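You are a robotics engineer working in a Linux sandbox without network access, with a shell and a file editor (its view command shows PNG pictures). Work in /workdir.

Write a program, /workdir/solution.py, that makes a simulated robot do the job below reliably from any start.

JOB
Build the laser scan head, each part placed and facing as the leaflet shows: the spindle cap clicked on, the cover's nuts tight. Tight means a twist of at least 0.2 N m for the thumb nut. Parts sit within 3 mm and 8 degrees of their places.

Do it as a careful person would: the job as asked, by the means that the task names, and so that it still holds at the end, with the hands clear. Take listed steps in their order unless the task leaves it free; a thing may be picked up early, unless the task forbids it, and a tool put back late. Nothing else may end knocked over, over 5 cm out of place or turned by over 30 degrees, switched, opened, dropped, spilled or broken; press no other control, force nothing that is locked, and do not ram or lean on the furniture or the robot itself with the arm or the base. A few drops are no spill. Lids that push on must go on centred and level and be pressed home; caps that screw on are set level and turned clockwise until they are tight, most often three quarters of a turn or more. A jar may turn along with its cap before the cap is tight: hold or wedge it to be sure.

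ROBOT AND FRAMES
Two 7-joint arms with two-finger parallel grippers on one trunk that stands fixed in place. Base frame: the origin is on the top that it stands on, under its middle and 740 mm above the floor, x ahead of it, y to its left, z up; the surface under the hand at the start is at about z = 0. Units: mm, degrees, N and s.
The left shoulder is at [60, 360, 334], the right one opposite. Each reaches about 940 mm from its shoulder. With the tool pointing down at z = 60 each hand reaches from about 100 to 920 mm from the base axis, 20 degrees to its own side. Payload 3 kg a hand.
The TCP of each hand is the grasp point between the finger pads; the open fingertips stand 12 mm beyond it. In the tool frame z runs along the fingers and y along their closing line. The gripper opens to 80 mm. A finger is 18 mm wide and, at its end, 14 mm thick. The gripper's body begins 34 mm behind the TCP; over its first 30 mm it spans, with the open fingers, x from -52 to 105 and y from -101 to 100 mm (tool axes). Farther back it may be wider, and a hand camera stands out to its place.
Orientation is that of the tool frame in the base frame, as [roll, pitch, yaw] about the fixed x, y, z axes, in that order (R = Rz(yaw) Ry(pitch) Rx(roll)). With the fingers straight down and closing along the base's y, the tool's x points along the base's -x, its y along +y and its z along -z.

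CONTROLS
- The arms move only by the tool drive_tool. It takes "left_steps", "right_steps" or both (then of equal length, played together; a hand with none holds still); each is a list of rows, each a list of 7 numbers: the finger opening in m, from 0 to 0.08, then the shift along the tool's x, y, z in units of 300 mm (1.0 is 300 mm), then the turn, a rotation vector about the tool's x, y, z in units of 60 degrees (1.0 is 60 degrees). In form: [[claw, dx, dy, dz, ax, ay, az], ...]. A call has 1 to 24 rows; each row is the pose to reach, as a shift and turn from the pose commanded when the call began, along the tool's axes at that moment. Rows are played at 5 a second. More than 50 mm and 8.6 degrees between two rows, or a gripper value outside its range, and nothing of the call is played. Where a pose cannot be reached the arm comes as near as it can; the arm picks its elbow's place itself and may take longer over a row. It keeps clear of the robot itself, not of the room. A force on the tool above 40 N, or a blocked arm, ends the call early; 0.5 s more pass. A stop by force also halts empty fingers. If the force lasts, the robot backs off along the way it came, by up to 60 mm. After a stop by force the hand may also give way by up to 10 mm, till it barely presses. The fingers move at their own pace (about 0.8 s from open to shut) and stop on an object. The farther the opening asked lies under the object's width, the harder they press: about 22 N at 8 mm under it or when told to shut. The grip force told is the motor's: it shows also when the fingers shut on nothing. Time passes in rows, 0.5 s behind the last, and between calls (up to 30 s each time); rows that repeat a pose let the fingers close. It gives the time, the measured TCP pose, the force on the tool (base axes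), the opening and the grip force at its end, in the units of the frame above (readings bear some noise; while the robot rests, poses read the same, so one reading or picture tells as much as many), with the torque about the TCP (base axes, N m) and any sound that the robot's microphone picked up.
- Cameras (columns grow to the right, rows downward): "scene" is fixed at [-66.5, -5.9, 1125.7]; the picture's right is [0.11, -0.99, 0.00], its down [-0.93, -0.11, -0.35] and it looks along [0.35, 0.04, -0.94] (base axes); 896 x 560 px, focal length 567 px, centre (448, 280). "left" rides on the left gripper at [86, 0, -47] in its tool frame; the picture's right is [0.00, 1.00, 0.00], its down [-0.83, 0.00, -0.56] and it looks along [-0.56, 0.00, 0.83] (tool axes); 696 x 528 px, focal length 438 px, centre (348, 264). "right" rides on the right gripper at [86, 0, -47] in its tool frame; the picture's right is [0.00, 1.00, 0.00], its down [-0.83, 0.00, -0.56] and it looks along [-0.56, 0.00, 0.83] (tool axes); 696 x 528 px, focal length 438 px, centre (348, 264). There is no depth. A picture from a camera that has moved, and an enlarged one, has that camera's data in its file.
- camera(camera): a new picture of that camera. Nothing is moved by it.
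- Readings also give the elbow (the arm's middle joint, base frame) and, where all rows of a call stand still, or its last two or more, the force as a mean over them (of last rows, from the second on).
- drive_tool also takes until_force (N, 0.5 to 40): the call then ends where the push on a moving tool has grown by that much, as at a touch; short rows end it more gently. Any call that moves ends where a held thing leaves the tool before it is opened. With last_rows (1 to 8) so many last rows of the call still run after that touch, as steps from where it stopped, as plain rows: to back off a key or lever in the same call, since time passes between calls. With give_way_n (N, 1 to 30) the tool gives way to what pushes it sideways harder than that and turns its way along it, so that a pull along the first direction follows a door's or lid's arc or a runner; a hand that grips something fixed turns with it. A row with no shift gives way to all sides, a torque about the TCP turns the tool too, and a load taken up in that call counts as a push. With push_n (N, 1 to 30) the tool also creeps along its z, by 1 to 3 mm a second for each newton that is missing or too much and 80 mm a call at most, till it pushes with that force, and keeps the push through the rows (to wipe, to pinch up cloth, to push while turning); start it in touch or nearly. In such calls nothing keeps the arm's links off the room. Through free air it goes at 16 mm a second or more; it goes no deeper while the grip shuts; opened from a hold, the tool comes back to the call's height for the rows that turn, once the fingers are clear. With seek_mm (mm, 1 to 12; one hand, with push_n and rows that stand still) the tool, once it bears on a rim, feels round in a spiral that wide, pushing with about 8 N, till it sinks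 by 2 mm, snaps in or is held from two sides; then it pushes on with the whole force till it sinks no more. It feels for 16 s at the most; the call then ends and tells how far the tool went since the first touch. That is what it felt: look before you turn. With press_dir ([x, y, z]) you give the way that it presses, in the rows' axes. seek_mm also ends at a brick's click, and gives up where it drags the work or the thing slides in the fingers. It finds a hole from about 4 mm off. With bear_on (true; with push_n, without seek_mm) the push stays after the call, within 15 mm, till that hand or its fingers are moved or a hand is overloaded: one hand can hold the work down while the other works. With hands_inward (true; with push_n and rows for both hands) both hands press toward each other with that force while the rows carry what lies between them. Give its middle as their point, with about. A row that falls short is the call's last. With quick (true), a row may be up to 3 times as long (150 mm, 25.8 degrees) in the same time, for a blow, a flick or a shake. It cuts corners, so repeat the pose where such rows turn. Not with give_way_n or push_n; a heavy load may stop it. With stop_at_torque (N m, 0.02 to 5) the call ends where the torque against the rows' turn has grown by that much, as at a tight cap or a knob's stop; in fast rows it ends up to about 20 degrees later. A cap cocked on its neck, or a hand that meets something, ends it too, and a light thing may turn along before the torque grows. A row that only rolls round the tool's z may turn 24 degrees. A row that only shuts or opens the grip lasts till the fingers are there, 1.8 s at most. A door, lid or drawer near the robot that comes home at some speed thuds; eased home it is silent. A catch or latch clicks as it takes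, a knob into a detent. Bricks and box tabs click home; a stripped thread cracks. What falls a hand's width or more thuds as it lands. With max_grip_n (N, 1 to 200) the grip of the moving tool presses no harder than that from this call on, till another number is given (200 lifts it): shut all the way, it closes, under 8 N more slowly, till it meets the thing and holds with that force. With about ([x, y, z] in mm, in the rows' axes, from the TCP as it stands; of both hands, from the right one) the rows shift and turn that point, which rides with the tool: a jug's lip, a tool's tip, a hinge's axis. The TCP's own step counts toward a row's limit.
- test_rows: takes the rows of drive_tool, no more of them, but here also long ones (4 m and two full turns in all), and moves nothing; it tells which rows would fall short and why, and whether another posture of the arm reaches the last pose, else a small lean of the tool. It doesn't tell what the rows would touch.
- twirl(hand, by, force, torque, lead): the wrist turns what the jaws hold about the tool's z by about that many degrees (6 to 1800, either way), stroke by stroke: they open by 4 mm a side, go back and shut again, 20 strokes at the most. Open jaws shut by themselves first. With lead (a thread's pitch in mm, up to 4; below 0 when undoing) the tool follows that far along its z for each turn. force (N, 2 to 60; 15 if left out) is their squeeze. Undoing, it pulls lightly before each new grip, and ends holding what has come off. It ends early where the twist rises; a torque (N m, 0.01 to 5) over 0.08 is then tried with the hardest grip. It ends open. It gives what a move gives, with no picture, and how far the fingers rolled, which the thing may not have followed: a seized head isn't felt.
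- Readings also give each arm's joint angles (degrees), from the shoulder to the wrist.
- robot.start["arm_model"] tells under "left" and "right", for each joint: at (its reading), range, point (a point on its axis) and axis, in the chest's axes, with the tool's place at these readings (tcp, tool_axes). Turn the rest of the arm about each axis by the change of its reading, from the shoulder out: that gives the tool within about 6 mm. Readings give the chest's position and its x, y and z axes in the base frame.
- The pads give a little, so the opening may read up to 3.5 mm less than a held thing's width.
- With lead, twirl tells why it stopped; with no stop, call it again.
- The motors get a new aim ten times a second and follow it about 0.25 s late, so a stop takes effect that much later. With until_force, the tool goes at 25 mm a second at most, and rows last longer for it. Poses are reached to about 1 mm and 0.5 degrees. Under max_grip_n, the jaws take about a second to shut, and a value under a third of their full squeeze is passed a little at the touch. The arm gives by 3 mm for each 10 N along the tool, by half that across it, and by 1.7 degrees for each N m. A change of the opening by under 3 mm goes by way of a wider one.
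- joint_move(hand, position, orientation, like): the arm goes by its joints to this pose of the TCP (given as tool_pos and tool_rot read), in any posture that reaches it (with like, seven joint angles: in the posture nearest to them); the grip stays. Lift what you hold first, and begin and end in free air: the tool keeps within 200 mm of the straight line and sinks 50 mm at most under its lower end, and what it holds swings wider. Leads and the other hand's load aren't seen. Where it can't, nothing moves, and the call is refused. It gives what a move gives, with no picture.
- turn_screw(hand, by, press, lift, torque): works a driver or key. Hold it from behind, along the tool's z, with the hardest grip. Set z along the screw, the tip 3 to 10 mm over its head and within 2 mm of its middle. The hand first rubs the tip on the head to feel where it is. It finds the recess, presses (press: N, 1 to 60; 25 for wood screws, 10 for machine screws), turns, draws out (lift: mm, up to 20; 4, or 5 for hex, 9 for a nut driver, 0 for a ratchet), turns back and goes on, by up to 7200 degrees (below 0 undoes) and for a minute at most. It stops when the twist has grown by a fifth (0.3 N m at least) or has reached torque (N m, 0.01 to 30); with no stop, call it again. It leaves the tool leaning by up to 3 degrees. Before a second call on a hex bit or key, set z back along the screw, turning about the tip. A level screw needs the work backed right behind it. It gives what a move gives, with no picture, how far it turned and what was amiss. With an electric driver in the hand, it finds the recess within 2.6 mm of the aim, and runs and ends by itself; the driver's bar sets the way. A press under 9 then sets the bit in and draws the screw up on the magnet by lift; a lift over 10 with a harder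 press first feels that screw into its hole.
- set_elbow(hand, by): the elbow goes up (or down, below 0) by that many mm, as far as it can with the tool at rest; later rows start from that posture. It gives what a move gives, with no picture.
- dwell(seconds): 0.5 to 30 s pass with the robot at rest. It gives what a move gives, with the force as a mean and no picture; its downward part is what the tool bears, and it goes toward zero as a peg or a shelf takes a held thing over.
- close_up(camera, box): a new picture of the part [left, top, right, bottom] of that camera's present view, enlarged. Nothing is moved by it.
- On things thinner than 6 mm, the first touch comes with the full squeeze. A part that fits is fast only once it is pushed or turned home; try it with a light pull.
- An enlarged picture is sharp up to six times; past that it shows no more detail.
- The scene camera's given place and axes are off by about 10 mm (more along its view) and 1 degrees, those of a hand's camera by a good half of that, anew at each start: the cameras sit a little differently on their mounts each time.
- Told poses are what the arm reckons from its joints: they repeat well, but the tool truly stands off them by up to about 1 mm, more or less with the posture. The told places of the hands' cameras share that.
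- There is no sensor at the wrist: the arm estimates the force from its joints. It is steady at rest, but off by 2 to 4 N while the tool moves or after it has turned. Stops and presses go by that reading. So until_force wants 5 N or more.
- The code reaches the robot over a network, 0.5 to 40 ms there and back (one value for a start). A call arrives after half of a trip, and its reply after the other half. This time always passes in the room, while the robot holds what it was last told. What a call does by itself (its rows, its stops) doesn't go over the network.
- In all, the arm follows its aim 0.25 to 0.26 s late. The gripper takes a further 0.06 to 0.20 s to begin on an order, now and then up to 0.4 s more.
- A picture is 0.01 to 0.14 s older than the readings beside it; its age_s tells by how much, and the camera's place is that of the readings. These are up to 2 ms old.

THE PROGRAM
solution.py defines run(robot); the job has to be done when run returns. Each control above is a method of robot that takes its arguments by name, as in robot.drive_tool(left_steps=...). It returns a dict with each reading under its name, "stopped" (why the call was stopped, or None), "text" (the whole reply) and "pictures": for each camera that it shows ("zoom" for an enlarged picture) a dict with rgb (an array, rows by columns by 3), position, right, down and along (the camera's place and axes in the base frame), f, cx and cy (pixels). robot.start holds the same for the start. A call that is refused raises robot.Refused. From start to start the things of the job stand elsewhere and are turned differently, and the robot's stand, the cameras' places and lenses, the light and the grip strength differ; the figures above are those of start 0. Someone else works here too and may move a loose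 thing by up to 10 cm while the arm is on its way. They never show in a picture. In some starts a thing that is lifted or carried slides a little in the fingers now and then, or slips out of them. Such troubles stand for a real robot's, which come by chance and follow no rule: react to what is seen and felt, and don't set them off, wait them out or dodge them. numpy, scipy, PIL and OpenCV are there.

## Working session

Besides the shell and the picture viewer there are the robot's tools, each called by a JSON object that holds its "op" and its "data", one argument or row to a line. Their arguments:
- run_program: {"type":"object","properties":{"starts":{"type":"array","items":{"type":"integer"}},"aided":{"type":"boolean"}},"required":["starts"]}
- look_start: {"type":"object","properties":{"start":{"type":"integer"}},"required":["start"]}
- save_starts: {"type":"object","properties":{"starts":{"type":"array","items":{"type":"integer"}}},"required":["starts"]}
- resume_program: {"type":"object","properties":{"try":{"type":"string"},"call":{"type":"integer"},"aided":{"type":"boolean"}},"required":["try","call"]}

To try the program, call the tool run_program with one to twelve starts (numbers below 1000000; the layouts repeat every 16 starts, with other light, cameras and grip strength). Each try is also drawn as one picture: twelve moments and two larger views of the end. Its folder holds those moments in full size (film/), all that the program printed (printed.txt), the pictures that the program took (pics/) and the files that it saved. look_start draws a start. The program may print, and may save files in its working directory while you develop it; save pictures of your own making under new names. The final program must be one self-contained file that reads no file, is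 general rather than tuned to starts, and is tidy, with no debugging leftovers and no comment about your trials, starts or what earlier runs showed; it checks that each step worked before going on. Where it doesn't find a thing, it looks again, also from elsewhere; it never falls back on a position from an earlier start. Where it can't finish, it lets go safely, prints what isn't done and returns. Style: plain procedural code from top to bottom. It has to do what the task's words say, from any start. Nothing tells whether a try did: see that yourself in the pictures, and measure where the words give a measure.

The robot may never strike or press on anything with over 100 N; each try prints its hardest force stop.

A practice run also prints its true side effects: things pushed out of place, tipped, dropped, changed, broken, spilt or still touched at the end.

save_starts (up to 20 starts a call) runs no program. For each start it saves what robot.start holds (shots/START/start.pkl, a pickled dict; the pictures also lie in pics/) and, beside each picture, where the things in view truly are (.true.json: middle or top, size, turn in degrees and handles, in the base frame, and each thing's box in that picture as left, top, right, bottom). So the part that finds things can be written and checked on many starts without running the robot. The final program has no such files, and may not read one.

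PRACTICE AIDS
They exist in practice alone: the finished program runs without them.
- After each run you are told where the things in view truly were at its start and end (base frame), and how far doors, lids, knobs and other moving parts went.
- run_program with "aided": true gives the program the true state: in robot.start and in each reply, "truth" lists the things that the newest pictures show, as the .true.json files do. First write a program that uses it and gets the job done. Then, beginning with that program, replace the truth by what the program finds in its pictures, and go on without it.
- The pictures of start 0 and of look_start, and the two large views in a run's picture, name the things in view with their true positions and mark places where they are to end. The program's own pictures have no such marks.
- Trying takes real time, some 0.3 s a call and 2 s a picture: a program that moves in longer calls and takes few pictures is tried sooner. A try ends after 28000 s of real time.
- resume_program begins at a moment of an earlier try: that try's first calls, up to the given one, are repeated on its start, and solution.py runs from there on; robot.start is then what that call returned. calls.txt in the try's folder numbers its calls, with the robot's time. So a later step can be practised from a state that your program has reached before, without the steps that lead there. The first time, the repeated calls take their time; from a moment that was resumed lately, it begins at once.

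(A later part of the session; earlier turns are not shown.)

{"op": "run_program", "data": {
  "starts": [80,81,82,83,84,85,87,88,89,91],
  "aided": true
}}

```text
start 80: the program ran to its end; ended at 2662 s after 1692 calls; force stops 2, the hardest at 40 N; side effects: none; picture: runs/029_start80/film.png
truly, at the start (base frame, mm): scan head chassis middle [218.0, -58.0, 36.0], turned 170.0 degrees; laser module middle [358.0, 304.0, 21.0], turned 80.0 degrees; collimator lens middle [252.0, 109.0, 21.0], turned -53.0 degrees; beam shaper middle [237.0, 336.0, 18.0], turned -7.0 degrees; corner mirror middle [177.0, 185.0, 20.0], turned 56.0 degrees; scan lens middle [460.0, 202.0, 18.0], turned 111.0 degrees; sloped mirror middle [373.0, 456.0, 18.0], turned 40.0 degrees; beam sensor middle [420.0, 268.0, 16.0], turned 110.0 degrees; polygon mirror middle [507.0, 273.0, 7.0], turned 36.0 degrees; clear cover middle [284.0, -386.0, 12.0], turned 60.0 degrees; spindle cap middle [294.0, 384.0, 8.0], turned -99.0 degrees; thumb nut middle [500.0, -366.0, 9.0], turned 112.0 degrees; thumb nut middle [471.0, -201.0, 9.0], turned -38.0 degrees; leaflet middle [631.0, -68.0, 133.0], turned -96.0 degrees
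truly, at the end (base frame, mm): scan head chassis middle [214.0, -59.0, 36.0], turned 171.0 degrees; laser module middle [288.0, -121.0, 35.0], turned 171.0 degrees; collimator lens middle [238.0, -113.0, 35.0], turned -9.0 degrees; slit plate middle [200.0, -107.0, 35.0], turned -10.0 degrees; beam shaper middle [162.0, -101.0, 32.0], turned -10.0 degrees; corner mirror middle [117.0, -94.0, 34.0], turned 171.0 degrees; scan lens middle [208.0, -22.0, 32.0], turned 171.0 degrees; sloped mirror middle [261.0, -30.0, 32.0], turned 171.0 degrees; beam sensor middle [311.0, -24.0, 30.0], turned 171.0 degrees; polygon mirror middle [141.0, -11.0, 39.0], turned -130.0 degrees; clear cover middle [214.0, -60.0, 74.0], turned -9.0 degrees; spindle cap middle [141.0, -11.0, 54.0], turned 97.0 degrees; thumb nut middle [340.0, -79.0, 75.0], turned -45.0 degrees; thumb nut middle [87.0, -38.0, 75.0], turned -94.0 degrees
The scan head is built.
cpu 521 calls 1693

start 81: the program ran to its end; ended at 1801 s after 1156 calls; force stops 1, the hardest at 40 N; side effects: none; picture: runs/029_start81/film.png
truly, at the start (base frame, mm): scan head chassis middle [337.0, -59.0, 36.0], turned -92.0 degrees; laser module middle [375.0, 430.0, 21.0], turned 151.0 degrees; collimator lens middle [291.0, 120.0, 21.0], turned -94.0 degrees; slit plate middle [481.0, 152.0, 21.0], turned 104.0 degrees; beam shaper middle [420.0, 259.0, 18.0], turned -70.0 degrees; corner mirror middle [478.0, 217.0, 20.0], turned -84.0 degrees; scan lens middle [274.0, 313.0, 18.0], turned 157.0 degrees; polygon mirror middle [485.0, -42.0, 7.0], turned -85.0 degrees; clear cover middle [295.0, -399.0, 12.0], turned -93.0 degrees; thumb nut middle [566.0, -271.0, 9.0], turned 141.0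 degrees; thumb nut middle [576.0, -378.0, 9.0], turned 13.0 degrees; leaflet middle [656.0, 46.0, 133.0], turned -86.0 degrees
truly, at the end (base frame, mm): scan head chassis middle [336.0, -58.0, 36.0], turned -92.0 degrees; laser module middle [390.0, 22.0, 35.0], turned -92.0 degrees; collimator lens middle [388.0, -28.0, 35.0], turned -92.0 degrees; slit plate middle [386.0, -66.0, 35.0], turned -92.0 degrees; beam shaper middle [385.0, -104.0, 32.0], turned -92.0 degrees; corner mirror middle [383.0, -151.0, 34.0], turned -92.0 degrees; scan lens middle [300.0, -69.0, 32.0], turned 88.0 degrees; sloped mirror middle [302.0, -15.0, 32.0], turned -92.0 degrees; beam sensor middle [290.0, 35.0, 30.0], turned -92.0 degrees; polygon mirror middle [297.0, -137.0, 39.0], turned -93.0 degrees; clear cover middle [336.0, -59.0, 74.0], turned -92.0 degrees; spindle cap middle [297.0, -137.0, 54.0], turned -127.0 degrees; thumb nut middle [341.0, 70.0, 75.0], turned -118.0 degrees; thumb nut middle [331.0, -186.0, 75.0], turned -152.0 degrees
The scan head is built.
cpu 286 calls 1157

start 82: the program ran to its end; ended at 1358 s after 859 calls; force stops 1, the hardest at 40 N; side effects: none; picture: runs/029_start82/film.png
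truly, at the start (base frame, mm): scan head chassis middle [275.0, -46.0, 36.0], turned 8.0 degrees; laser module middle [341.0, 439.0, 21.0], turned -67.0 degrees; collimator lens middle [471.0, 5.0, 21.0], turned -27.0 degrees; slit plate middle [329.0, 109.0, 21.0], turned 87.0 degrees; beam shaper middle [119.0, 93.0, 18.0], turned -57.0 degrees; corner mirror middle [547.0, 260.0, 20.0], turned -137.0 degrees; scan lens middle [436.0, 240.0, 18.0], turned -159.0 degrees; sloped mirror middle [247.0, 127.0, 18.0], turned -156.0 degrees; beam sensor middle [69.0, 142.0, 16.0], turned 85.0 degrees; polygon mirror middle [400.0, 161.0, 7.0], turned -15.0 degrees; clear cover middle [297.0, -364.0, 12.0], turned 151.0 degrees; spindle cap middle [186.0, 188.0, 8.0], turned 152.0 degrees; thumb nut middle [591.0, -367.0, 9.0], turned -6.0 degrees; thumb nut middle [538.0, -358.0, 9.0], turned 77.0 degrees; leaflet middle [622.0, -97.0, 133.0], turned -88.0 degrees
truly, at the end (base frame, mm): scan head chassis middle [274.0, -47.0, 36.0], turned 8.0 degrees; laser module middle [185.0, -10.0, 35.0], turned 8.0 degrees; collimator lens middle [236.0, -2.0, 35.0], turned 9.0 degrees; slit plate middle [273.0, 3.0, 35.0], turned 9.0 degrees; beam shaper middle [310.0, 9.0, 32.0], turned -172.0 degrees; corner mirror middle [356.0, 16.0, 34.0], turned 9.0 degrees; scan lens middle [292.0, -81.0, 32.0], turned -172.0 degrees; sloped mirror middle [239.0, -89.0, 32.0], turned 8.0 degrees; beam sensor middle [192.0, -110.0, 30.0], turned 7.0 degrees; polygon mirror middle [359.0, -71.0, 39.0], turned 9.0 degrees; clear cover middle [275.0, -47.0, 74.0], turned -172.0 degrees; spindle cap middle [359.0, -71.0, 54.0], turned 119.0 degrees; thumb nut middle [148.0, -66.0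, 75.0], turned 143.0 degrees; thumb nut middle [401.0, -28.0, 75.0], turned -118.0 degrees
The scan head is built.
cpu 267 calls 860

start 83: the program ran to its end; ended at 1371 s after 1002 calls; force stops 0; side effects: none; picture: runs/029_start83/film.png
truly, at the start (base frame, mm): scan head chassis middle [321.0, -63.0, 36.0], turned -87.0 degrees; laser module middle [445.0, 326.0, 21.0], turned -20.0 degrees; collimator lens middle [454.0, 68.0, 21.0], turned 150.0 degrees; slit plate middle [132.0, 221.0, 21.0], turned 25.0 degrees; beam shaper middle [150.0, -8.0, 18.0], turned -106.0 degrees; corner mirror middle [188.0, 77.0, 20.0], turned 103.0 degrees; scan lens middle [389.0, 399.0, 18.0], turned 144.0 degrees; sloped mirror middle [321.0, 200.0, 18.0], turned -99.0 degrees; beam sensor middle [300.0, 151.0, 16.0], turned -172.0 degrees; polygon mirror middle [499.0, 155.0, 7.0], turned 144.0 degrees; clear cover middle [338.0, -427.0, 12.0], turned -94.0 degrees; spindle cap middle [129.0, 85.0, 8.0], turned -35.0 degrees; thumb nut middle [171.0, -84.0, 9.0], turned 37.0 degrees; thumb nut middle [212.0, -264.0, 9.0], turned -82.0 degrees; leaflet middle [622.0, -124.0, 133.0], turned -93.0 degrees; board rest middle [334.0, 790.0, 8.0], turned -90.0 degrees
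truly, at the end (base frame, mm): scan head chassis middle [321.0, -63.0, 36.0], turned -87.0 degrees; laser module middle [366.0, 23.0, 35.0], turned -86.0 degrees; collimator lens middle [454.0, 68.0, 21.0], turned 150.0 degrees; slit plate middle [132.0, 221.0, 21.0], turned 25.0 degrees; beam shaper middle [150.0, -8.0, 18.0], turned -106.0 degrees; corner mirror middle [287.0, -6.0, 25.0], turned 158.0 degrees; scan lens middle [389.0, 399.0, 18.0], turned 144.0 degrees; sloped mirror middle [321.0, 200.0, 18.0], turned -99.0 degrees; beam sensor middle [300.0, 151.0, 16.0], turned -172.0 degrees; polygon mirror middle [499.0, 155.0, 7.0], turned 144.0 degrees; clear cover middle [338.0, -427.0, 12.0], turned -94.0 degrees; spindle cap middle [129.0, 85.0, 8.0], turned -35.0 degrees; thumb nut middle [171.0, -84.0, 9.0], turned 37.0 degrees; thumb nut middle [212.0, -264.0, 9.0], turned -82.0 degrees
Not done: corner mirror, collimator lens, slit plate, beam shaper, polygon mirror, spindle cap, beam sensor, sloped mirror, scan lens, clear cover, thumb nut 1, thumb nut 2
cpu 607 calls 1003

start 84: the program ran to its end; ended at 1351 s after 956 calls; force stops 1, the hardest at 40 N; side effects: none; picture: runs/029_start84/film.png
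truly, at the start (base frame, mm): scan head chassis middle [283.0, -34.0, 36.0], turned 77.0 degrees; laser module middle [471.0, 71.0, 21.0], turned 135.0 degrees; collimator lens middle [443.0, 216.0, 21.0], turned 22.0 degrees; slit plate middle [504.0, 174.0, 21.0], turned 71.0 degrees; beam shaper middle [502.0, -34.0, 18.0], turned 39.0 degrees; corner mirror middle [245.0, 229.0, 20.0], turned -102.0 degrees; scan lens middle [368.0, 254.0, 18.0], turned 75.0 degrees; sloped mirror middle [227.0, 331.0, 18.0], turned 174.0 degrees; beam sensor middle [186.0, 170.0, 16.0], turned -163.0 degrees; polygon mirror middle [485.0, -130.0, 7.0], turned 174.0 degrees; clear cover middle [340.0, -485.0, 12.0], turned -177.0 degrees; spindle cap middle [539.0, 341.0, 8.0], turned -99.0 degrees; thumb nut middle [365.0, -308.0, 9.0], turned -4.0 degrees; thumb nut middle [420.0, -267.0, 9.0], turned -143.0 degrees; leaflet middle [655.0, -44.0, 133.0], turned -86.0 degrees
truly, at the end (base frame, mm): scan head chassis middle [283.0, -34.0, 36.0], turned 77.0 degrees; laser module middle [216.0, -104.0, 35.0], turned 77.0 degrees; collimator lens middle [228.0, -54.0, 35.0], turned -103.0 degrees; slit plate middle [236.0, -16.0, 35.0], turned 77.0 degrees; beam shaper middle [244.0, 21.0, 32.0], turned 77.0 degrees; corner mirror middle [255.0, 66.0, 34.0], turned 77.0 degrees; scan lens middle [321.0, -30.0, 32.0], turned 77.0 degrees; sloped mirror middle [308.0, -83.0, 32.0], turned 77.0 degrees; beam sensor middle [311.0, -134.0, 30.0], turned 77.0 degrees; polygon mirror middle [336.0, 36.0, 39.0], turned -166.0 degrees; clear cover middle [283.0, -34.0, 74.0], turned -103.0 degrees; spindle cap middle [336.0, 36.0, 54.0], turned -43.0 degrees; thumb nut middle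 [254.0, -158.0, 75.0], turned 109.0 degrees; thumb nut middle [312.0, 91.0, 75.0], turned -51.0 degrees
The scan head is built.
cpu 318 calls 957

start 85: the program ran to its end; ended at 1370 s after 987 calls; force stops 1, the hardest at 40 N; side effects: none; picture: runs/029_start85/film.png
truly, at the start (base frame, mm): scan head chassis middle [263.0, 24.0, 36.0], turned 141.0 degrees; laser module middle [542.0, 318.0, 21.0], turned -33.0 degrees; collimator lens middle [420.0, 376.0, 21.0], turned 77.0 degrees; slit plate middle [261.0, 349.0, 21.0], turned 176.0 degrees; beam shaper middle [356.0, 391.0, 18.0], turned -112.0 degrees; corner mirror middle [175.0, 508.0, 20.0], turned -126.0 degrees; scan lens middle [342.0, 257.0, 18.0], turned 73.0 degrees; sloped mirror middle [265.0, 227.0, 18.0], turned -37.0 degrees; beam sensor middle [476.0, 431.0, 16.0], turned 117.0 degrees; polygon mirror middle [444.0, 299.0, 7.0], turned -13.0 degrees; spindle cap middle [212.0, 230.0, 8.0], turned 153.0 degrees; thumb nut middle [494.0, -264.0, 9.0], turned -88.0 degrees; thumb nut middle [509.0, -29.0, 9.0], turned 110.0 degrees; leaflet middle [657.0, -22.0, 133.0], turned -90.0 degrees
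truly, at the end (base frame, mm): scan head chassis middle [263.0, 24.0, 36.0], turned 142.0 degrees; laser module middle [297.0, -66.0, 35.0], turned 142.0 degrees; collimator lens middle [257.0, -35.0, 35.0], turned -38.0 degrees; slit plate middle [227.0, -11.0, 35.0], turned 142.0 degrees; beam shaper middle [197.0, 12.0, 32.0], turned 142.0 degrees; corner mirror middle [161.0, 40.0, 34.0], turned 142.0 degrees; scan lens middle [275.0, 60.0, 32.0], turned 142.0 degrees; sloped mirror middle [318.0, 26.0, 32.0], turned 142.0 degrees; beam sensor middle [365.0, 7.0, 30.0], turned 142.0 degrees; polygon mirror middle [222.0, 102.0, 39.0], turned -39.0 degrees; clear cover middle [264.0, 24.0, 74.0], turned 142.0 degrees; spindle cap middle [222.0, 102.0, 54.0], turned 129.0 degrees; thumb nut middle [162.0, 103.0, 75.0], turned -90.0 degrees; thumb nut middle [363.0, -55.0, 75.0], turned -97.0 degrees
The scan head is built.
cpu 281 calls 988

start 87: the program ran to its end; ended at 764 s after 568 calls; force stops 1, the hardest at 40 N; side effects: none; picture: runs/029_start87/film.png
truly, at the start (base frame, mm): scan head chassis middle [240.0, -13.0, 36.0], turned 8.0 degrees; laser module middle [381.0, 242.0, 21.0], turned 118.0 degrees; collimator lens middle [439.0, 260.0, 21.0], turned -36.0 degrees; slit plate middle [280.0, 256.0, 21.0], turned -13.0 degrees; beam shaper middle [461.0, -38.0, 18.0], turned -56.0 degrees; corner mirror middle [183.0, 254.0, 20.0], turned 59.0 degrees; scan lens middle [426.0, 35.0, 18.0], turned -14.0 degrees; sloped mirror middle [453.0, 118.0, 18.0], turned -172.0 degrees; beam sensor middle [391.0, 140.0, 16.0], turned 62.0 degrees; polygon mirror middle [491.0, -113.0, 7.0], turned -161.0 degrees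; clear cover middle [291.0, -389.0, 12.0], turned -51.0 degrees; spindle cap middle [286.0, 142.0, 8.0], turned -164.0 degrees; thumb nut middle [493.0, -375.0, 9.0], turned -116.0 degrees; thumb nut middle [269.0, -189.0, 9.0], turned -125.0 degrees; leaflet middle [671.0, -14.0, 133.0], turned -90.0 degrees
truly, at the end (base frame, mm): scan head chassis middle [240.0, -13.0, 36.0], turned 8.0 degrees; laser module middle [151.0, 26.0, 35.0], turned 8.0 degrees; collimator lens middle [201.0, 33.0, 35.0], turned 8.0 degrees; slit plate middle [239.0, 38.0, 35.0], turned 8.0 degrees; beam shaper middle [274.0, 43.0, 33.0], turned 8.0 degrees; corner mirror middle [322.0, 50.0, 34.0], turned 8.0 degrees; scan lens middle [322.0, 11.0, 22.0], turned -78.0 degrees; sloped mirror middle [203.0, -54.0, 32.0], turned 8.0 degrees; beam sensor middle [158.0, -75.0, 30.0], turned 9.0 degrees; polygon mirror middle [325.0, -37.0, 39.0], turned 71.0 degrees; clear cover middle [291.0, -389.0, 12.0], turned -51.0 degrees; spindle cap middle [325.0, -37.0, 54.0], turned 170.0 degrees; thumb nut middle [493.0, -375.0, 9.0], turned -116.0 degrees; thumb nut middle [269.0, -189.0, 9.0], turned -125.0 degrees
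Traceback (most recent call last):
  File "solution.py", line 2071, in run
    _plain_run(Proxy())
    ~~~~~~~~~~^^^^^^^^^
  File "solution.py", line 1974, in run
    build_up(cell)
    ~~~~~~~~^^^^^^
  File "solution.py", line 1964, in build_up
    if not install(cell, name):
           ~~~~~~~^^^^^^^^^^^^
  File "solution.py", line 1919, in install
    if any(cell["held"].values()) or name not in things and not any(locate(cell, name) for _ in range(3)):
                                                                ~~~^^^^^^^^^^^^^^^^^^^^^^^^^^^^^^^^^^^^^^
  File "solution.py", line 1919, in <genexpr>
    if any(cell["held"].values()) or name not in things and not any(locate(cell, name) for _ in range(3)):
                                                                    ~~~~~~^^^^^^^^^^^^
  File "solution.py", line 1233, in locate
    if score > 150 and inspect(cell, name, (*apply(placed, MODELS[kind]["middle"])[:2], 15)):
                       ~~~~~~~^^^^^^^^^^^^^^^^^^^^^^^^^^^^^^^^^^^^^^^^^^^^^^^^^^^^^^^^^^^^^^
  File "solution.py", line 1212, in inspect
    leaning = how_it_lies(cell, views, name, [spot], 25, True)
  File "solution.py", line 1201, in how_it_lies
    for r in sorted(results[1:], key=lambda r: -r[0])[:2]: note("  lies", leaning, name, round(r[0] - 3000 * r[1]), round(r[1], 2), r[2][2, :3], against(cell, name, r[2]))  # DEV
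                                                                                         ~~~~~^^^^^^^^^^^^^^^^^^^^
OverflowError: cannot convert float infinity to integer
cpu 215 calls 569

start 88: the program ran to its end; ended at 1604 s after 963 calls; force stops 1, the hardest at 40 N; side effects: none; picture: runs/029_start88/film.png
truly, at the start (base frame, mm): scan head chassis middle [291.0, 32.0, 36.0], turned 0.0 degrees; laser module middle [423.0, 174.0, 21.0], turned -40.0 degrees; collimator lens middle [322.0, 425.0, 21.0], turned -151.0 degrees; slit plate middle [409.0, 297.0, 21.0], turned 142.0 degrees; corner mirror middle [487.0, 241.0, 20.0], turned 126.0 degrees; scan lens middle [342.0, 261.0, 18.0], turned 65.0 degrees; sloped mirror middle [350.0, 551.0, 18.0], turned -16.0 degrees; beam sensor middle [229.0, 365.0, 16.0], turned 20.0 degrees; polygon mirror middle [535.0, 379.0, 7.0], turned -81.0 degrees; clear cover middle [241.0, -286.0, 12.0], turned -82.0 degrees; spindle cap middle [158.0, 444.0, 8.0], turned 163.0 degrees; thumb nut middle [481.0, 46.0, 9.0], turned -106.0 degrees; leaflet middle [646.0, 118.0, 133.0], turned -86.0 degrees
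truly, at the end (base frame, mm): scan head chassis middle [291.0, 33.0, 36.0], turned 0.0 degrees; laser module middle [207.0, 82.0, 35.0], turned 1.0 degrees; collimator lens middle [258.0, 82.0, 35.0], turned -180.0 degrees; slit plate middle [296.0, 82.0, 35.0], turned -179.0 degrees; beam shaper middle [334.0, 83.0, 32.0], turned -179.0 degrees; corner mirror middle [380.0, 83.0, 34.0], turned 0.0 degrees; scan lens middle [303.0, -3.0, 32.0], turned 0.0 degrees; sloped mirror middle [249.0, -4.0, 32.0], turned 1.0 degrees; beam sensor middle [200.0, -18.0, 30.0], turned 0.0 degrees; polygon mirror middle [371.0, -3.0, 39.0], turned -120.0 degrees; clear cover middle [291.0, 33.0, 74.0], turned -180.0 degrees; spindle cap middle [371.0, -3.0, 55.0], turned -112.0 degrees; thumb nut middle [163.0, 32.0, 75.0], turned -162.0 degrees; thumb nut middle [419.0, 33.0, 75.0], turned -109.0 degrees
The scan head is built.
cpu 322 calls 964

start 89: the program did not end by itself; ended at 700 s after 557 calls; force stops 0; side effects: none; picture: runs/029_start89/film.png
truly, at the start (base frame, mm): scan head chassis middle [263.0, 90.0, 36.0], turned -164.0 degrees; laser module middle [508.0, 287.0, 21.0], turned -13.0 degrees; collimator lens middle [508.0, -67.0, 21.0], turned -43.0 degrees; slit plate middle [370.0, 303.0, 21.0], turned 57.0 degrees; beam shaper middle [505.0, 141.0, 18.0], turned 93.0 degrees; corner mirror middle [459.0, 221.0, 20.0], turned -139.0 degrees; scan lens middle [521.0, 354.0, 18.0], turned 98.0 degrees; sloped mirror middle [199.0, 539.0, 18.0], turned -143.0 degrees; beam sensor middle [348.0, 252.0, 16.0], turned 124.0 degrees; polygon mirror middle [417.0, 376.0, 7.0], turned 61.0 degrees; clear cover middle [291.0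, -298.0, 12.0], turned -102.0 degrees; spindle cap middle [173.0, 327.0, 8.0], turned -15.0 degrees; thumb nut middle [519.0, -305.0, 9.0], turned -74.0 degrees; thumb nut middle [491.0, -141.0, 9.0], turned -122.0 degrees; leaflet middle [653.0, 28.0, 133.0], turned -88.0 degrees
truly, at the end (base frame, mm): scan head chassis middle [263.0, 90.0, 36.0], turned -164.0 degrees; laser module middle [357.0, 66.0, 35.0], turned -164.0 degrees; collimator lens middle [308.0, 51.0, 35.0], turned 17.0 degrees; slit plate middle [272.0, 40.0, 35.0], turned 17.0 degrees; beam shaper middle [235.0, 30.0, 32.0], turned -163.0 degrees; corner mirror middle [191.0, 17.0, 34.0], turned -163.0 degrees; scan lens middle [521.0, 354.0, 18.0], turned 98.0 degrees; sloped mirror middle [199.0, 539.0, 18.0], turned -143.0 degrees; beam sensor middle [220.0, 66.0, 30.0], turned -164.0 degrees; polygon mirror middle [176.0, 102.0, 39.0], turned 136.0 degrees; clear cover middle [291.0, -298.0, 12.0], turned -102.0 degrees; spindle cap middle [176.0, 102.0, 54.0], turned 5.0 degrees; thumb nut middle [519.0, -305.0, 9.0], turned -74.0 degrees; thumb nut middle [491.0, -141.0, 9.0], turned -122.0 degrees

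start 91: the program ran to its end; ended at 1804 s after 1091 calls; force stops 0; side effects: none; picture: runs/029_start91/film.png
truly, at the start (base frame, mm): scan head chassis middle [382.0, -46.0, 36.0], turned -118.0 degrees; laser module middle [420.0, 206.0, 21.0], turned 160.0 degrees; collimator lens middle [97.0, 72.0, 21.0], turned 36.0 degrees; slit plate middle [307.0, 254.0, 21.0], turned 70.0 degrees; beam shaper middle [175.0, 222.0, 18.0], turned -51.0 degrees; corner mirror middle [310.0, 404.0, 20.0], turned -103.0 degrees; scan lens middle [382.0, 279.0, 18.0], turned 3.0 degrees; sloped mirror middle [243.0, 198.0, 18.0], turned 10.0 degrees; beam sensor middle [323.0, 190.0, 16.0], turned -149.0 degrees; polygon mirror middle [167.0, -30.0, 7.0], turned -134.0 degrees; clear cover middle [230.0, -416.0, 12.0], turned -80.0 degrees; spindle cap middle [240.0, 430.0, 8.0], turned -2.0 degrees; thumb nut middle [585.0, -429.0, 9.0], turned -127.0 degrees; thumb nut middle [549.0, -294.0, 9.0], turned -124.0 degrees; leaflet middle [664.0, -41.0, 133.0], turned -91.0 degrees
truly, at the end (base frame, mm): scan head chassis middle [381.0, -46.0, 36.0], turned -118.0 degrees; laser module middle [464.0, 4.0, 35.0], turned -118.0 degrees; collimator lens middle [440.0, -41.0, 35.0], turned -118.0 degrees; slit plate middle [423.0, -75.0, 35.0], turned 62.0 degrees; beam shaper middle [405.0, -108.0, 32.0], turned 62.0 degrees; corner mirror middle [384.0, -149.0, 34.0], turned -118.0 degrees; scan lens middle [344.0, -40.0, 32.0], turned 62.0 degrees; sloped mirror middle [369.0, 8.0, 32.0], turned -118.0 degrees; beam sensor middle [379.0, 58.0, 30.0], turned -118.0 degrees; polygon mirror middle [312.0, -101.0, 39.0], turned -117.0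 degrees; clear cover middle [382.0, -46.0, 74.0], turned -118.0 degrees; spindle cap middle [312.0, -100.0, 54.0], turned 87.0 degrees; thumb nut middle [441.0, 67.0, 75.0], turned 101.0 degrees; thumb nut middle [322.0, -160.0, 75.0], turned 78.0 degrees
The scan head is built.
cpu 408 calls 1092
```

```bash
cd /workdir; python dev/odd.py 029 | cut -c1-170 | head -230
```

```text
== 029_start80
corner m [91] LOST corner mirror 18.4 None None
corner m [123] chassis anew [(0.62, [0.6, 0.2]), (0.62, [0.6, 0.2])]
corner m [123] leads corner mirror [(1434, [379.0, 113.0]), (1396, [379.0, 114.0]), (-47, [352.0, -127.0])]
corner m [145] lies False corner mirror 1793 0.59 [ 0. -0.01 1. ] off truth [ 0.17 -0.87 -0.22] yaw 0.7 tilt 0.4/0
corner m [162] LOST corner mirror 18.7 None None
corner m [196] chassis anew [(0.62, [0.9, 0.2]), (0.62, [0.9, 0.2])]
corner m [196] leads corner mirror [(949, [271.0, 360.0]), (-108, [360.0, -90.0]), (-137, [361.0, 439.0])]
corner m [215] lies False corner mirror 1607 0.82 [-0. 0. 1.] off truth [-0.84 -0.34 -0.44] yaw -0.1 tilt 0.4/0
collimat [274] TEST DROP collimator lens 80
collimat [276] LOST collimator lens 0.0 None None
collimat [311] chassis anew [(0.56, [0.6, 0.0]), (0.61, [1.2, 0.1])]
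collimat [311] leads collimator lens [(-41, [362.0, 441.0]), (-132, [352.0, -141.0]), (-154, [360.0, -59.0])]
collimat [327] lies False collimator lens 1239 0.79 [ 0. -1. 0.04] off truth [ 3.12 19.99 15.35] yaw 0.2 tilt 87.8/90
collimat [380] chassis anew [(0.65, [0.5, 0.2]), (0.65, [0.5, 0.2])]
collimat [380] leads collimator lens [(-74, [355.0, -111.0]), (-86, [352.0, -129.0]), (-141, [360.0, -55.0])]
collimat [396] lies False collimator lens 1246 0.77 [ 0.01 -1. 0.03] off truth [ 3.36 20.24 15.61] yaw 0.0 tilt 88.0/90
collimat [416] PLAN collimator lens ('collimator lens', 'left', 'turn', 9.8, 25.2, 119, [63.0, 33.0, 16.0, 104.0, -19.0, 74.0, -190.0])
collimat [423] find again collimator lens 1155 0.87 off truth [ 3.38 19.39 15.88] yaw -0.1 tilt 90.6/90
collimat [425] find again collimator lens 1327 0.79 off truth [ 2.95 19.04 15.95] yaw 0.3 tilt 90.6/90
collimat [460] lies False collimator lens 1688 0.59 [ 0.01 -0. 1. ] off truth [ 0.09 -1.5 -0.35] yaw 0.8 tilt 0.4/0
polygon  [543] hold 0.89 [ 0.12 -0.13 2.02] [-0.01 0.5 0.16] off truth [ 0.34 -0.07 0.06] yaw 0.5 tilt 0.2/0
spindle  [557] find again spindle cap 886 0.91 off truth [-0.19 -1.71 0.21] yaw -5.0 tilt 0.0/0
spindle  [559] find again spindle cap 874 0.91 off truth [-0.43 -2. 0.45] yaw -4.9 tilt 0.0/0
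spindle  [571] TEST DROP spindle cap 80
spindle  [573] LOST spindle cap 0.0 None None
spindle  [606] chassis anew [(0.65, [0.7, 0.1]), (0.66, [0.8, 0.1])]
spindle  [606] leads spindle cap [(-47, [432.0, 245.0]), (-73, [354.0, -151.0]), (-86, [512.0, -376.0])]
spindle  [622] lies False spindle cap 644 0.84 [ 0.02 -0. 1. ] off truth [-0.36 0.25 0.17] yaw 9.8 tilt 0.9/0
spindle  [642] PLAN spindle cap ('spindle cap', 'right', 'turn', 5.0, 30.8, 180, [56.0, -7.0, 0.0, 166.0, -0.0, 20.0, -8.0])
spindle  [683] lies False spindle cap 940 0.56 [0. 0.01 1. ] off truth [ 0.1 -1.28 -0.43] yaw 5.8 tilt 0.7/0
beam sen [711] find again beam sensor 543 0.7 off truth [ 0.5 -1.81 0.11] yaw 0.6 tilt 0.0/0
beam sen [720] hold 0.73 [-0.37 0.5 0.6 ] [-0.07 0.43 -0.04] off truth [ 1.88 -0.98 1.36] yaw 0.4 tilt 0.2/1
scan len [765] SLID 0.12 0.86
scan len [765] hold 0.86 [-0.01 -0.64 4.29] [-0.1 -0.51 -0.35] off truth [ 0.61 -0.72 0.03] yaw 0.4 tilt 0.5/0
clear co [785] LOST clear cover 0.0 stopped in row 4 (left hand): the held thing left the tool; the commanded pose is now the measured one None
clear co [808] chassis anew [(0.76, [0.5, 0.1]), (0.77, [0.6, 0.2])]
clear co [808] leads clear cover [(-91, [481.0, -374.0]), (-244, [351.0, -148.0]), (-667, [492.0, -201.0])]
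clear co [831] lies False clear cover -691 0.23 [0.05 0.42 0.91] off truth [-245.3 307.2 66.95] yaw 26.2 tilt 24.9/0
clear co [864] chassis anew [(0.64, [0.4, 0.2]), (0.64, [0.4, 0.2])]
clear co [864] leads clear cover [(1622, [290.0, -383.0]), (845, [282.0, -397.0]), (-454, [351.0, -149.0])]
clear co [875] lies False clear cover 2598 0.77 [-0. -0.02 1. ] off truth [-1.07 0.11 -0.05] yaw 0.3 tilt 1.2/0
thumb nu [908] LOST thumb nut 1 0.0 stopped (left hand): the held thing left the tool; the commanded pose is now the measured one thud
thumb nu [942] chassis anew [(0.63, [0.8, 0.3]), (0.66, [1.1, 0.4])]
thumb nu [942] leads thumb nut 1 [(1202, [266.0, -236.0]), (0, [562.0, -281.0]), (-3, [361.0, -135.0])]
thumb nu [962] lies False thumb nut 1 947 0.57 [ 0. 0.01 -1. ] off truth [-0.5 -0.68 17.92] yaw -7.8 tilt 179.5/180
thumb nu [962] PLAN thumb nut 1 ('thumb nut 1', 'left', 'turn', 18.7, 37.5, 30, [74.0, 63.0, -2.0, 51.0, -3.0, 95.0, -190.0])
thumb nu [979] hold 0.58 [-0.11 -0.74 0.66] [-0.43 0.03 1.08] off truth [ 7.77 -0.29 22.67] yaw 2.6 tilt 101.3/103
thumb nu [1006] lies False thumb nut 1 780 0.63 [-0.39 -0.92 0.02] off truth [ 8.14 -0.97 17.29] yaw 1.3 tilt 88.9/90
thumb nu [1006] PLAN thumb nut 1 ('thumb nut 1', 'left', 'turn', 8.7, 37.4, 127, [93.0, 42.0, -25.0, 100.0, -34.0, 34.0, 101.0])
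thumb nu [1010] find again thumb nut 1 1087 0.73 off truth [ 7.16 -1.73 18.35] yaw 0.3 tilt 88.9/90
thumb nu [1012] find again thumb nut 1 1045 0.63 off truth [ 6.52 -1.25 17.82] yaw 0.5 tilt 88.9/90
thumb nu [1014] shut 24.1 of 26.39399784488706 38.9
thumb nu [1023] LOST thumb nut 1 0.0 stopped in row 1 (left hand): the held thing left the tool; the commanded pose is now the measured one None
thumb nu [1057] chassis anew [(0.54, [0.6, 0.2]), (0.54, [0.6, 0.2])]
thumb nu [1057] leads thumb nut 1 [(541, [380.0, -279.0]), (167, [74.0, 10.0]), (33, [361.0, -131.0])]
thumb nu [1078] lies False thumb nut 1 884 0.63 [-0.38 -0.92 -0.01] off truth [-9.73 -0.3 17.66] yaw 1.5 tilt 90.4/90
thumb nu [1078] PLAN thumb nut 1 ('thumb nut 1', 'right', 'turn', 8.3, 37.4, 120, [8.0, 14.0, 2.0, 139.0, 5.0, 57.0, -175.0])
thumb nu [1085] find again thumb nut 1 1260 0.7 off truth [-8.87 0.21 17.85] yaw 0.4 tilt 90.4/90
thumb nu [1087] find again thumb nut 1 1355 0.66 off truth [-7.78 0.06 18.05] yaw 0.3 tilt 90.4/90
thumb nu [1089] shut 24.1 of 26.372928790768157 38.7
thumb nu [1125] lies False thumb nut 1 1030 0.66 [0. 0. 1.] off truth [-0.71 -0.14 -0.36] yaw 2.2 tilt 0.2/0
thumb nu [1137] REFUSED carry None
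thumb nu [1139] REFUSED carry None
thumb nu [1141] REFUSED carry None
thumb nu [1184] chassis anew [(0.54, [0.9, 0.2]), (0.54, [0.9, 0.2])]
thumb nu [1184] leads thumb nut 1 [(1160, [340.0, -280.0]), (29, [361.0, -137.0]), (16, [61.0, -44.0])]
thumb nu [1207] lies False thumb nut 1 1053 0.59 [-0. 0. 1.] off truth [-0.32 -0.79 -0.38] yaw 7.6 tilt 0.3/0
thumb nu [1219] REFUSED carry None
thumb nu [1222] REFUSED carry None
thumb nu [1264] chassis anew [(0.63, [0.3, 0.3]), (0.63, [0.3, 0.3])]
thumb nu [1264] leads thumb nut 1 [(1177, [340.0, -282.0]), (41, [54.0, -95.0]), (1, [361.0, -137.0])]
thumb nu [1287] lies False thumb nut 1 1034 0.54 [-0. -0. 1.] off truth [-0.74 0.16 -0.34] yaw 0.0 tilt 0.1/0
thumb nu [1311] find again thumb nut 1 909 0.79 off truth [ 0.71 -1.84 0.52] yaw -3.6 tilt 0.0/0
thumb nu [1313] find again thumb nut 1 -752 0.0 off truth [ 0.71 -1.84 0.52] yaw 0.0 tilt 0.0/0
thumb nu [1348] chassis anew [(0.62, [0.3, 0.1]), (0.62, [0.3, 0.1])]
thumb nu [1348] leads thumb nut 1 [(1192, [418.0, 143.0]), (227, [64.0, 3.0]), (9, [58.0, -56.0])]
thumb nu [1371] lies False thumb nut 1 1087 0.49 [-0.01 -0.01 1. ] off truth [-0.17 -0.72 -0.66] yaw 0.1 tilt 0.6/0
thumb nu [1469] chassis anew [(0.5, [0.3, 0.2]), (0.5, [0.3, 0.2])]
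thumb nu [1469] leads thumb nut 1 [(1220, [416.0, 142.0]), (177, [58.0, -43.0]), (54, [361.0, -133.0])]
thumb nu [1491] lies False thumb nut 1 1078 0.52 [-0.01 0. 1. ] off truth [ 0.05 -0.94 -0.63] yaw 0.7 tilt 0.6/0
thumb nu [1497] find again thumb nut 1 1026 0.76 off truth [ 0.7 -1.82 1.06] yaw 0.0 tilt 0.0/0
thumb nu [1573] chassis 0.78 [ 3.01 0.77 -0.3 ] [-0.11 -0.08 0.48]
  strokes 0 [('1858', '80', 'N'), ('1906', '48', 'S'), ('1926', '2', 'S'), ('1946', '1', 'S')]
thumb nu [1581] find again thumb nut 2 1000 0.74 off truth [-0.78 -1.87 1.05] yaw -3.2 tilt 0.0/0
thumb nu [1589] hold 0.68 [ 0.23 -0.67 0.64] [-0.11 -0.23 -0.01] off truth [ 0.8 -1.76 0.31] yaw -2.4 tilt 0.0/0
  strokes -69 [('1967', '140', 'N'), ('1987', '1', 'S'), ('2007', '2', 'S'), ('2027', '3', 'S')]
== 029_start81
collimat [120] down True [0.32 0.19 2.29] [-0.8, 0.1, 0.8] None
collimat [121] down True [0.22 0.09 2.29] [-0.3, -0.2, 0.9] None
collimat [122] SEEK stopped in row 2 (right hand): it sank and bears again, or is held from two sides; the commanded pose is now the measured one [-0.58 -0.71 
slit pla [147] TEST DROP slit plate 81
slit pla [149] LOST slit plate 0.0 None None
slit pla [182] chassis anew [(0.66, [0.8, 0.1]), (0.66, [0.8, 0.1])]
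slit pla [182] leads slit plate [(-44, [58.0, -30.0]), (-99, [282.0, 297.0]), (-176, [464.0, 268.0])]
slit pla [202] lies False slit plate 815 0.84 [0.94 0.02 0.33] off truth [ 1.54 -19.82 6.98] yaw 0.2 tilt 70.8/70
slit pla [222] PLAN slit plate ('slit plate', 'right', 'turn', 8.8, 43.0, 139, [54.0, 17.0, 8.0, 131.0, -21.0, 61.0, -195.0])
slit pla [229] find again slit plate 992 0.96 off truth [ 1.57 -18.98 7.9 ] yaw -0.6 tilt 70.7/70
slit pla [231] find again slit plate 735 0.89 off truth [ 1.48 -19.24 7.55] yaw -0.8 tilt 70.7/70
slit pla [263] lies False slit plate 1049 0.83 [ 0. -0. 1.] off truth [ 0.23 0.19 -0.11] yaw 0.3 tilt 0.0/0
beam sen [358] find again beam sensor 373 0.78 off truth [-0.51 -1.78 0.7 ] yaw -0.6 tilt 0.0/0
beam sen [388] TEST DROP beam sensor 81
beam sen [390] LOST beam sensor 0.0 None None
beam sen [423] chassis anew [(0.71, [0.4, 0.3]), (0.71, [0.4, 0.3])]
beam sen [423] leads beam sensor [(1303, [285.0, 228.0]), (1234, [285.0, 229.0]), (352, [394.0, 711.0])]
beam sen [446] lies False beam sensor 997 0.73 [-0. 1. -0.] off truth [ 0.91 16.38 11. ] yaw -0.0 tilt 90.1/90
beam sen [446] PLAN beam sensor ('beam sensor', 'left', 'turn', 9.5, 34.6, 131, [60.0, 10.0, -5.0, 150.0, -28.0, 57.0, -16.0])
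beam sen [453] find again beam sensor 1025 0.78 off truth [ 0.57 16.53 11.9 ] yaw 0.6 tilt 90.1/90
beam sen [455] find again beam sensor 1016 0.8 off truth [ 0.29 16.69 12.49] yaw 0.5 tilt 90.1/90
beam sen [460] LOST beam sensor 0.0 None None
beam sen [493] chassis anew [(0.7, [0.5, 0.2]), (0.7, [0.5, 0.2])]
beam sen [493] leads beam sensor [(872, [454.0, 337.0]), (620, [392.0, 721.0]), (-99, [422.0, -197.0])]
beam sen [513] lies False beam sensor 840 0.81 [-0. 0. -1.] off truth [-0.39 0.43 32.02] yaw 0.1 tilt 179.8/180
beam sen [513] PLAN beam sensor ('beam sensor', 'left', 'turn', 16.9, 29.0, 60, [-41.0, 31.0, 15.0, 125.0, 36.0, 73.0, 24.0])
beam sen [526] hold 0.86 [-0.38 0.1 -0.11] [ 0.09 -0.26 -0.28] off truth [17.13 0.04 10.93] yaw 0.1 tilt 89.8/90
beam sen [553] lies False beam sensor 890 0.69 [ 0. -1. -0.] off truth [16.38 -0.48 10.94] yaw 0.0 tilt 90.1/90
beam sen [553] PLAN beam sensor ('beam sensor', 'right', 'turn', 8.0, 34.6, 120, [95.0, 35.0, -30.0, 117.0, -29.0, 24.0, 97.0])
beam sen [557] find again beam sensor 946 0.86 off truth [15.01 -0.24 11.78] yaw -0.0 tilt 90.1/90
beam sen [559] find again beam sensor 876 0.87 off truth [15.33 -0.17 11.62] yaw -0.1 tilt 90.1/90
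beam sen [591] lies False beam sensor 939 0.84 [-0. -0. 1.] off truth [-0.25 0.24 -0.13] yaw -0.3 tilt 0.2/0
  strokes -70 [('1970', '141', 'N'), ('1990', '7', 'S'), ('2010', '10', 'S'), ('2030', '11', 'S')]
thumb nu [788] TEST DROP thumb nut 2 81
thumb nu [790] LOST thumb nut 2 0.0 None None
thumb nu [823] chassis anew [(0.63, [0.3, 0.2]), (0.64, [0.3, 0.2])]
thumb nu [823] leads thumb nut 2 [(680, [543.0, -112.0]), (664, [543.0, -112.0]), (30, [261.0, 719.0])]
thumb nu [845] lies False thumb nut 2 749 0.77 [-0.38 -0.92 0.01] off truth [ 3.42 -8.38 17.28] yaw 0.8 tilt 89.5/90
thumb nu [845] PLAN thumb nut 2 ('thumb nut 2', 'left', 'turn', 1.2, 29.2, 90, [44.0, 37.0, -0.0, 99.0, -0.0, 44.0, 66.0])
thumb nu [852] find again thumb nut 2 571 0.91 off truth [ 3.17 -7.57 17.49] yaw 0.7 tilt 89.5/90
thumb nu [854] find again thumb nut 2 651 0.89 off truth [ 2.99 -7.73 17.66] yaw 0.8 tilt 89.5/90
thumb nu [862] hold 0.83 [ 0.05 0.08 -0.3 ] [0.05 0.02 0.02] off truth [ 0.6 9.43 17.65] yaw -0.0 tilt 90.0/90
thumb nu [889] lies False thumb nut 2 840 0.71 [-0.38 -0.92 -0. ] off truth [ 0.26 9.21 17.47] yaw 0.1 tilt 90.0/90
thumb nu [889] PLAN thumb nut 2 ('thumb nut 2', 'right', 'turn', 8.9, 37.4, 120, [-36.0, 18.0, 35.0, 141.0, 40.0, 32.0, -128.0])
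thumb nu [893] find again thumb nut 2 1228 0.71 off truth [ 0.24 9.13 18.09] yaw 0.3 tilt 90.0/90
thumb nu [895] find again thumb nut 2 1334 0.63 off truth [ 0.18 8.11 18.2 ] yaw 0.5 tilt 90.0/90
thumb nu [897] shut 24.4 of 26.37277876254974 21.3
thumb nu [927] lies False thumb nut 2 947 0.68 [-0. -0. 1.] off truth [ 0.09 0.29 -0.06] yaw 5.6 tilt 0.1/0
thumb nu [937] LOST thumb nut 2 0.0 None None
thumb nu [970] chassis anew [(0.72, [0.1, 0.1]), (0.72, [0.1, 0.1])]
thumb nu [970] leads thumb nut 2 [(729, [577.0, -313.0]), (49, [66.0, 24.0]), (-56, [385.0, -215.0])]
thumb nu [988] lies False thumb nut 2 792 0.65 [-0.37 -0.93 0. ] off truth [-6.74 5.23 17.57] yaw -0.1 tilt 89.9/90
thumb nu [988] PLAN thumb nut 2 ('thumb nut 2', 'right', 'turn', 8.3, 37.4, 120, [-8.0, 28.0, 9.0, 114.0, 15.0, 64.0, -152.0])
thumb nu [992] find again thumb nut 2 1046 0.72 off truth [-6.51 4.79 18.08] yaw -0.6 tilt 89.9/90
thumb nu [994] find again thumb nut 2 1150 0.61 off truth [-5.78 4.41 18.39] yaw -0.3 tilt 89.9/90
thumb nu [996] shut 24.4 of 26.402701187271305 21.8
thumb nu [1001] hold 0.74 [0.52 0.25 0.46] [0. 0.04 0.02] off truth [ 1.99 -0.85 4.92] yaw -0.2 tilt 11.9/12
thumb nu [1026] lies False thumb nut 2 946 0.71 [-0. 0. 1.] off truth [ 0.37 0.31 -0.07] yaw -3.2 tilt 0.2/0
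thumb nu [1037] LOST thumb nut 2 0.0 stopped (right hand): the held thing left the tool; the commanded pose is now the measured one thud
thumb nu [1069] chassis anew [(0.68, [0.2, 0.0]), (0.68, [0.2, 0.0])]
thumb nu [1069] leads thumb nut 2 [(1106, [512.0, -190.0]), (189, [408.0, 698.0]), (112, [258.0, 698.0])]
thumb nu [1092] lies False thumb nut 2 967 0.69 [-0. 0.01 1. ] off truth [-0.29 0.57 -0.09] yaw -0.9 tilt 0.7/0
  strokes -25 [('1827', '141', 'N'), ('1924', '97', 'S'), ('1944', '19', 'S'), ('1967', '23', 'S')]
== 029_start82
laser mo [77] TEST DROP laser module 82
laser mo [79] LOST laser module 0.0 None None
laser mo [113] chassis anew [(0.78, [0.7, 0.1]), (0.78, [0.7, 0.1])]
laser mo [113] leads laser module [(-367, [268.0, 123.0]), (-492, [335.0, 96.0]), (-586, [417.0, -26.0])]
laser mo [133] lies False laser module 2985 0.83 [0. 0. 1.] off truth [-0.2 0.64 0.67] yaw -0.2 tilt 0.1/0
beam sha [275] TEST DROP beam shaper 82
beam sha [277] LOST beam shaper 0.0 None None
beam sha [310] chassis anew [(0.66, [1.2, 0.1]), (0.66, [1.2, 0.1])]
beam sha [310] leads beam shaper [(-201, [264.0, 131.0]), (-206, [264.0, 132.0]), (-233, [404.0, -119.0])]
beam sha [330] lies False beam shaper 1386 0.74 [-0. 0. 1.] off truth [0.15 0.22 0.76] yaw 0.2 tilt 0.3/0
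beam sen [462] find again beam sensor -429 0.0 off truth [17.26 50.46 0.48] yaw 0.9 tilt 0.0/0
beam sen [498] chassis anew [(0.69, [0.8, 0.2]), (0.68, [0.8, 0.3])]
beam sen [498] leads beam sensor [(1092, [404.0, -270.0]), (-147, [391.0, -110.0]), (-148, [259.0, 120.0])]
beam sen [520] lies False beam sensor 960 0.68 [ 0. -0. 1.] off truth [1.26 0.91 0.35] yaw 1.0 tilt 0.1/0
sloped m [559] TEST DROP sloped mirror 82
sloped m [561] LOST sloped mirror 0.0 None None
sloped m [594] chassis anew [(0.73, [1.2, 0.1]), (0.73, [1.3, 0.2])]
sloped m [594] leads sloped mirror [(151, [425.0, 746.0]), (-14, [80.0, -13.0]), (-134, [546.0, -312.0])]
sloped m [615] lies False sloped mirror -774 0.19 [ 1. 0.03 -0.06] off truth [109.57 824.31 -8.24] yaw 17.4 tilt 93.4/0
  strokes -70 [('1828', '141', 'N'), ('1914', '86', 'S'), ('1961', '47', 'S'), ('1981', '14', 'S')]
thumb nu [800] find again thumb nut 2 354 0.73 off truth [ 0.81 -1.91 1.35] yaw -3.8 tilt 0.0/0
thumb nu [802] find again thumb nut 2 462 0.73 off truth [ 0.95 -2.32 1.68] yaw -3.8 tilt 0.0/0
  strokes -70 [('562', '141', 's'), ('1688', '142', 'S'), ('1817', '129', 'S'), ('1956', '139', 'S')]
== 029_start83
laser mo [62] find again laser module 2733 0.93 off truth [-1.95 0.26 0.01] yaw -0.7 tilt 0.0/0
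laser mo [64] find again laser module 2959 0.82 off truth [-2.09 0.33 0.23] yaw -0.7 tilt 0.0/0
laser mo [73] hold 0.93 [-0.06 0.18 -0.07] [-0.01 0.04 -0. ] off truth [-1.82 0.75 0.74] yaw -0.0 tilt 0.0/0
corner m [91] hold 0.86 [-0.17 0.23 -0.35] [-0.18 0.12 0.5 ] off truth [-1.95 0.23 1.06] yaw 0.3 tilt 0.4/0
corner m [111] TEST DROP corner mirror 83
corner m [113] LOST corner mirror 0.0 None None
corner m [145] chassis anew [(0.62, [1.8, 0.2]), (0.61, [1.8, 0.2])]
corner m [145] leads corner mirror [(-104, [418.0, -152.0]), (-143, [312.0, 183.0]), (-155, [161.0, 236.0])]
corner m [165] lies False corner mirror 1323 0.83 [ 0.17 0.88 -0.45] off truth [ 7. -16.57 31.1 ] yaw -0.1 tilt 116.5/116
corner m [188] PLAN corner mirror ('corner mirror', 'right', 'turn', 14.9, 37.0, 78, [63.0, 11.0, -3.0, 135.0, -5.0, 52.0, -45.0])
corner m [192] find again corner mirror 919 0.92 off truth [ 6.15 -16.76 32. ] yaw -0.2 tilt 116.5/116
corner m [194] find again corner mirror 811 0.88 off truth [ 6.07 -16.67 32.03] yaw -0.2 tilt 116.5/116
corner m [198] LOST corner mirror 0.0 stopped in row 4 (right hand): the held thing left the tool; the commanded pose is now the measured one None
corner m [230] chassis anew [(0.61, [0.3, 0.2]), (0.61, [0.3, 0.2])]
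corner m [230] leads corner mirror [(-127, [161.0, 235.0]), (-178, [451.0, 47.0]), (-178, [307.0, 174.0])]
corner m [250] lies False corner mirror 1292 0.76 [ 0.59 0.59 -0.55] off truth [ 1.74 -16.82 37.27] yaw -0.6 tilt 123.5/123
corner m [270] PLAN corner mirror None
corner m [303] chassis anew [(0.56, [0.3, 0.2]), (0.56, [0.3, 0.2])]
corner m [303] leads corner mirror [(-102, [165.0, 233.0]), (-118, [396.0, 381.0]), (-176, [309.0, 185.0])]
corner m [323] lies False corner mirror 1288 0.75 [ 0.59 0.59 -0.55] off truth [ 1.79 -16.87 37.3 ] yaw -0.5 tilt 123.4/123
corner m [343] PLAN corner mirror None
corner m [376] chassis anew [(0.67, [0.5, 0.1]), (0.67, [0.5, 0.1])]
corner m [376] leads corner mirror [(-100, [418.0, -154.0]), (-142, [312.0, 183.0]), (-167, [159.0, 7.0])]
corner m [396] lies False corner mirror 1306 0.76 [ 0.59 0.59 -0.55] off truth [ 1.94 -16.74 37.28] yaw -0.6 tilt 123.5/123
corner m [416] PLAN corner mirror None
corner m [449] chassis anew [(0.69, [0.7, 0.2]), (0.69, [0.7, 0.2])]
corner m [449] leads corner mirror [(-124, [161.0, 235.0]), (-179, [307.0, 174.0]), (-186, [417.0, -165.0])]
corner m [469] lies False corner mirror 1286 0.75 [ 0.59 0.59 -0.55] off truth [ 1.79 -16.73 37.17] yaw -0.6 tilt 123.4/123
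corner m [489] PLAN corner mirror None
corner m [522] chassis anew [(0.63, [0.6, 0.2]), (0.63, [0.6, 0.2])]
corner m [522] leads corner mirror [(-110, [150.0, 205.0]), (-152, [396.0, 381.0]), (-171, [309.0, 185.0])]
corner m [542] lies False corner mirror 1283 0.73 [ 0.59 0.59 -0.55] off truth [ 1.64 -16.77 37.12] yaw -0.6 tilt 123.5/123
corner m [562] PLAN corner mirror None
corner m [595] chassis anew [(0.66, [0.6, 0.2]), (0.66, [0.6, 0.2])]
corner m [595] leads corner mirror [(-101, [418.0, -152.0]), (-151, [312.0, 183.0]), (-153, [159.0, 7.0])]
corner m [615] lies False corner mirror 1290 0.73 [ 0.59 0.59 -0.55] off truth [ 1.73 -16.8 37.09] yaw -0.7 tilt 123.6/123
corner m [635] PLAN corner mirror None
corner m [668] chassis anew [(0.66, [0.7, 0.2]), (0.66, [0.7, 0.2])]
corner m [668] leads corner mirror [(-130, [161.0, 235.0]), (-176, [307.0, 174.0]), (-183, [418.0, -166.0])]
corner m [688] lies False corner mirror 1299 0.76 [ 0.59 0.59 -0.55] off truth [ 1.93 -16.75 37.17] yaw -0.3 tilt 123.5/123
corner m [708] PLAN corner mirror None
corner m [741] chassis anew [(0.58, [0.5, 0.1]), (0.58, [0.5, 0.1])]
corner m [741] leads corner mirror [(-128, [150.0, 206.0]), (-154, [396.0, 379.0]), (-170, [309.0, 185.0])]
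corner m [761] lies False corner mirror 1309 0.76 [ 0.59 0.59 -0.55] off truth [ 1.8 -16.71 37.15] yaw -0.7 tilt 123.5/123
corner m [781] PLAN corner mirror None
corner m [814] chassis anew [(0.65, [0.4, 0.3]), (0.65, [0.4, 0.3])]
corner m [814] leads corner mirror [(-138, [418.0, -154.0]), (-145, [312.0, 183.0]), (-157, [163.0, 235.0])]
corner m [834] lies False corner mirror 1284 0.75 [ 0.59 0.59 -0.55] off truth [ 1.71 -16.76 37.16] yaw -0.7 tilt 123.6/123
corner m [854] PLAN corner mirror None
corner m [887] chassis anew [(0.62, [0.4, 0.2]), (0.62, [0.4, 0.2])]
corner m [887] leads corner mirror [(-139, [161.0, 235.0]), (-174, [398.0, -204.0]), (-178, [307.0, 174.0])]
corner m [907] lies False corner mirror 1291 0.77 [ 0.59 0.59 -0.55] off truth [ 1.82 -16.69 37.3 ] yaw -0.7 tilt 123.6/123
corner m [927] PLAN corner mirror None
corner m [960] chassis anew [(0.67, [0.5, 0.1]), (0.67, [0.5, 0.1])]
```

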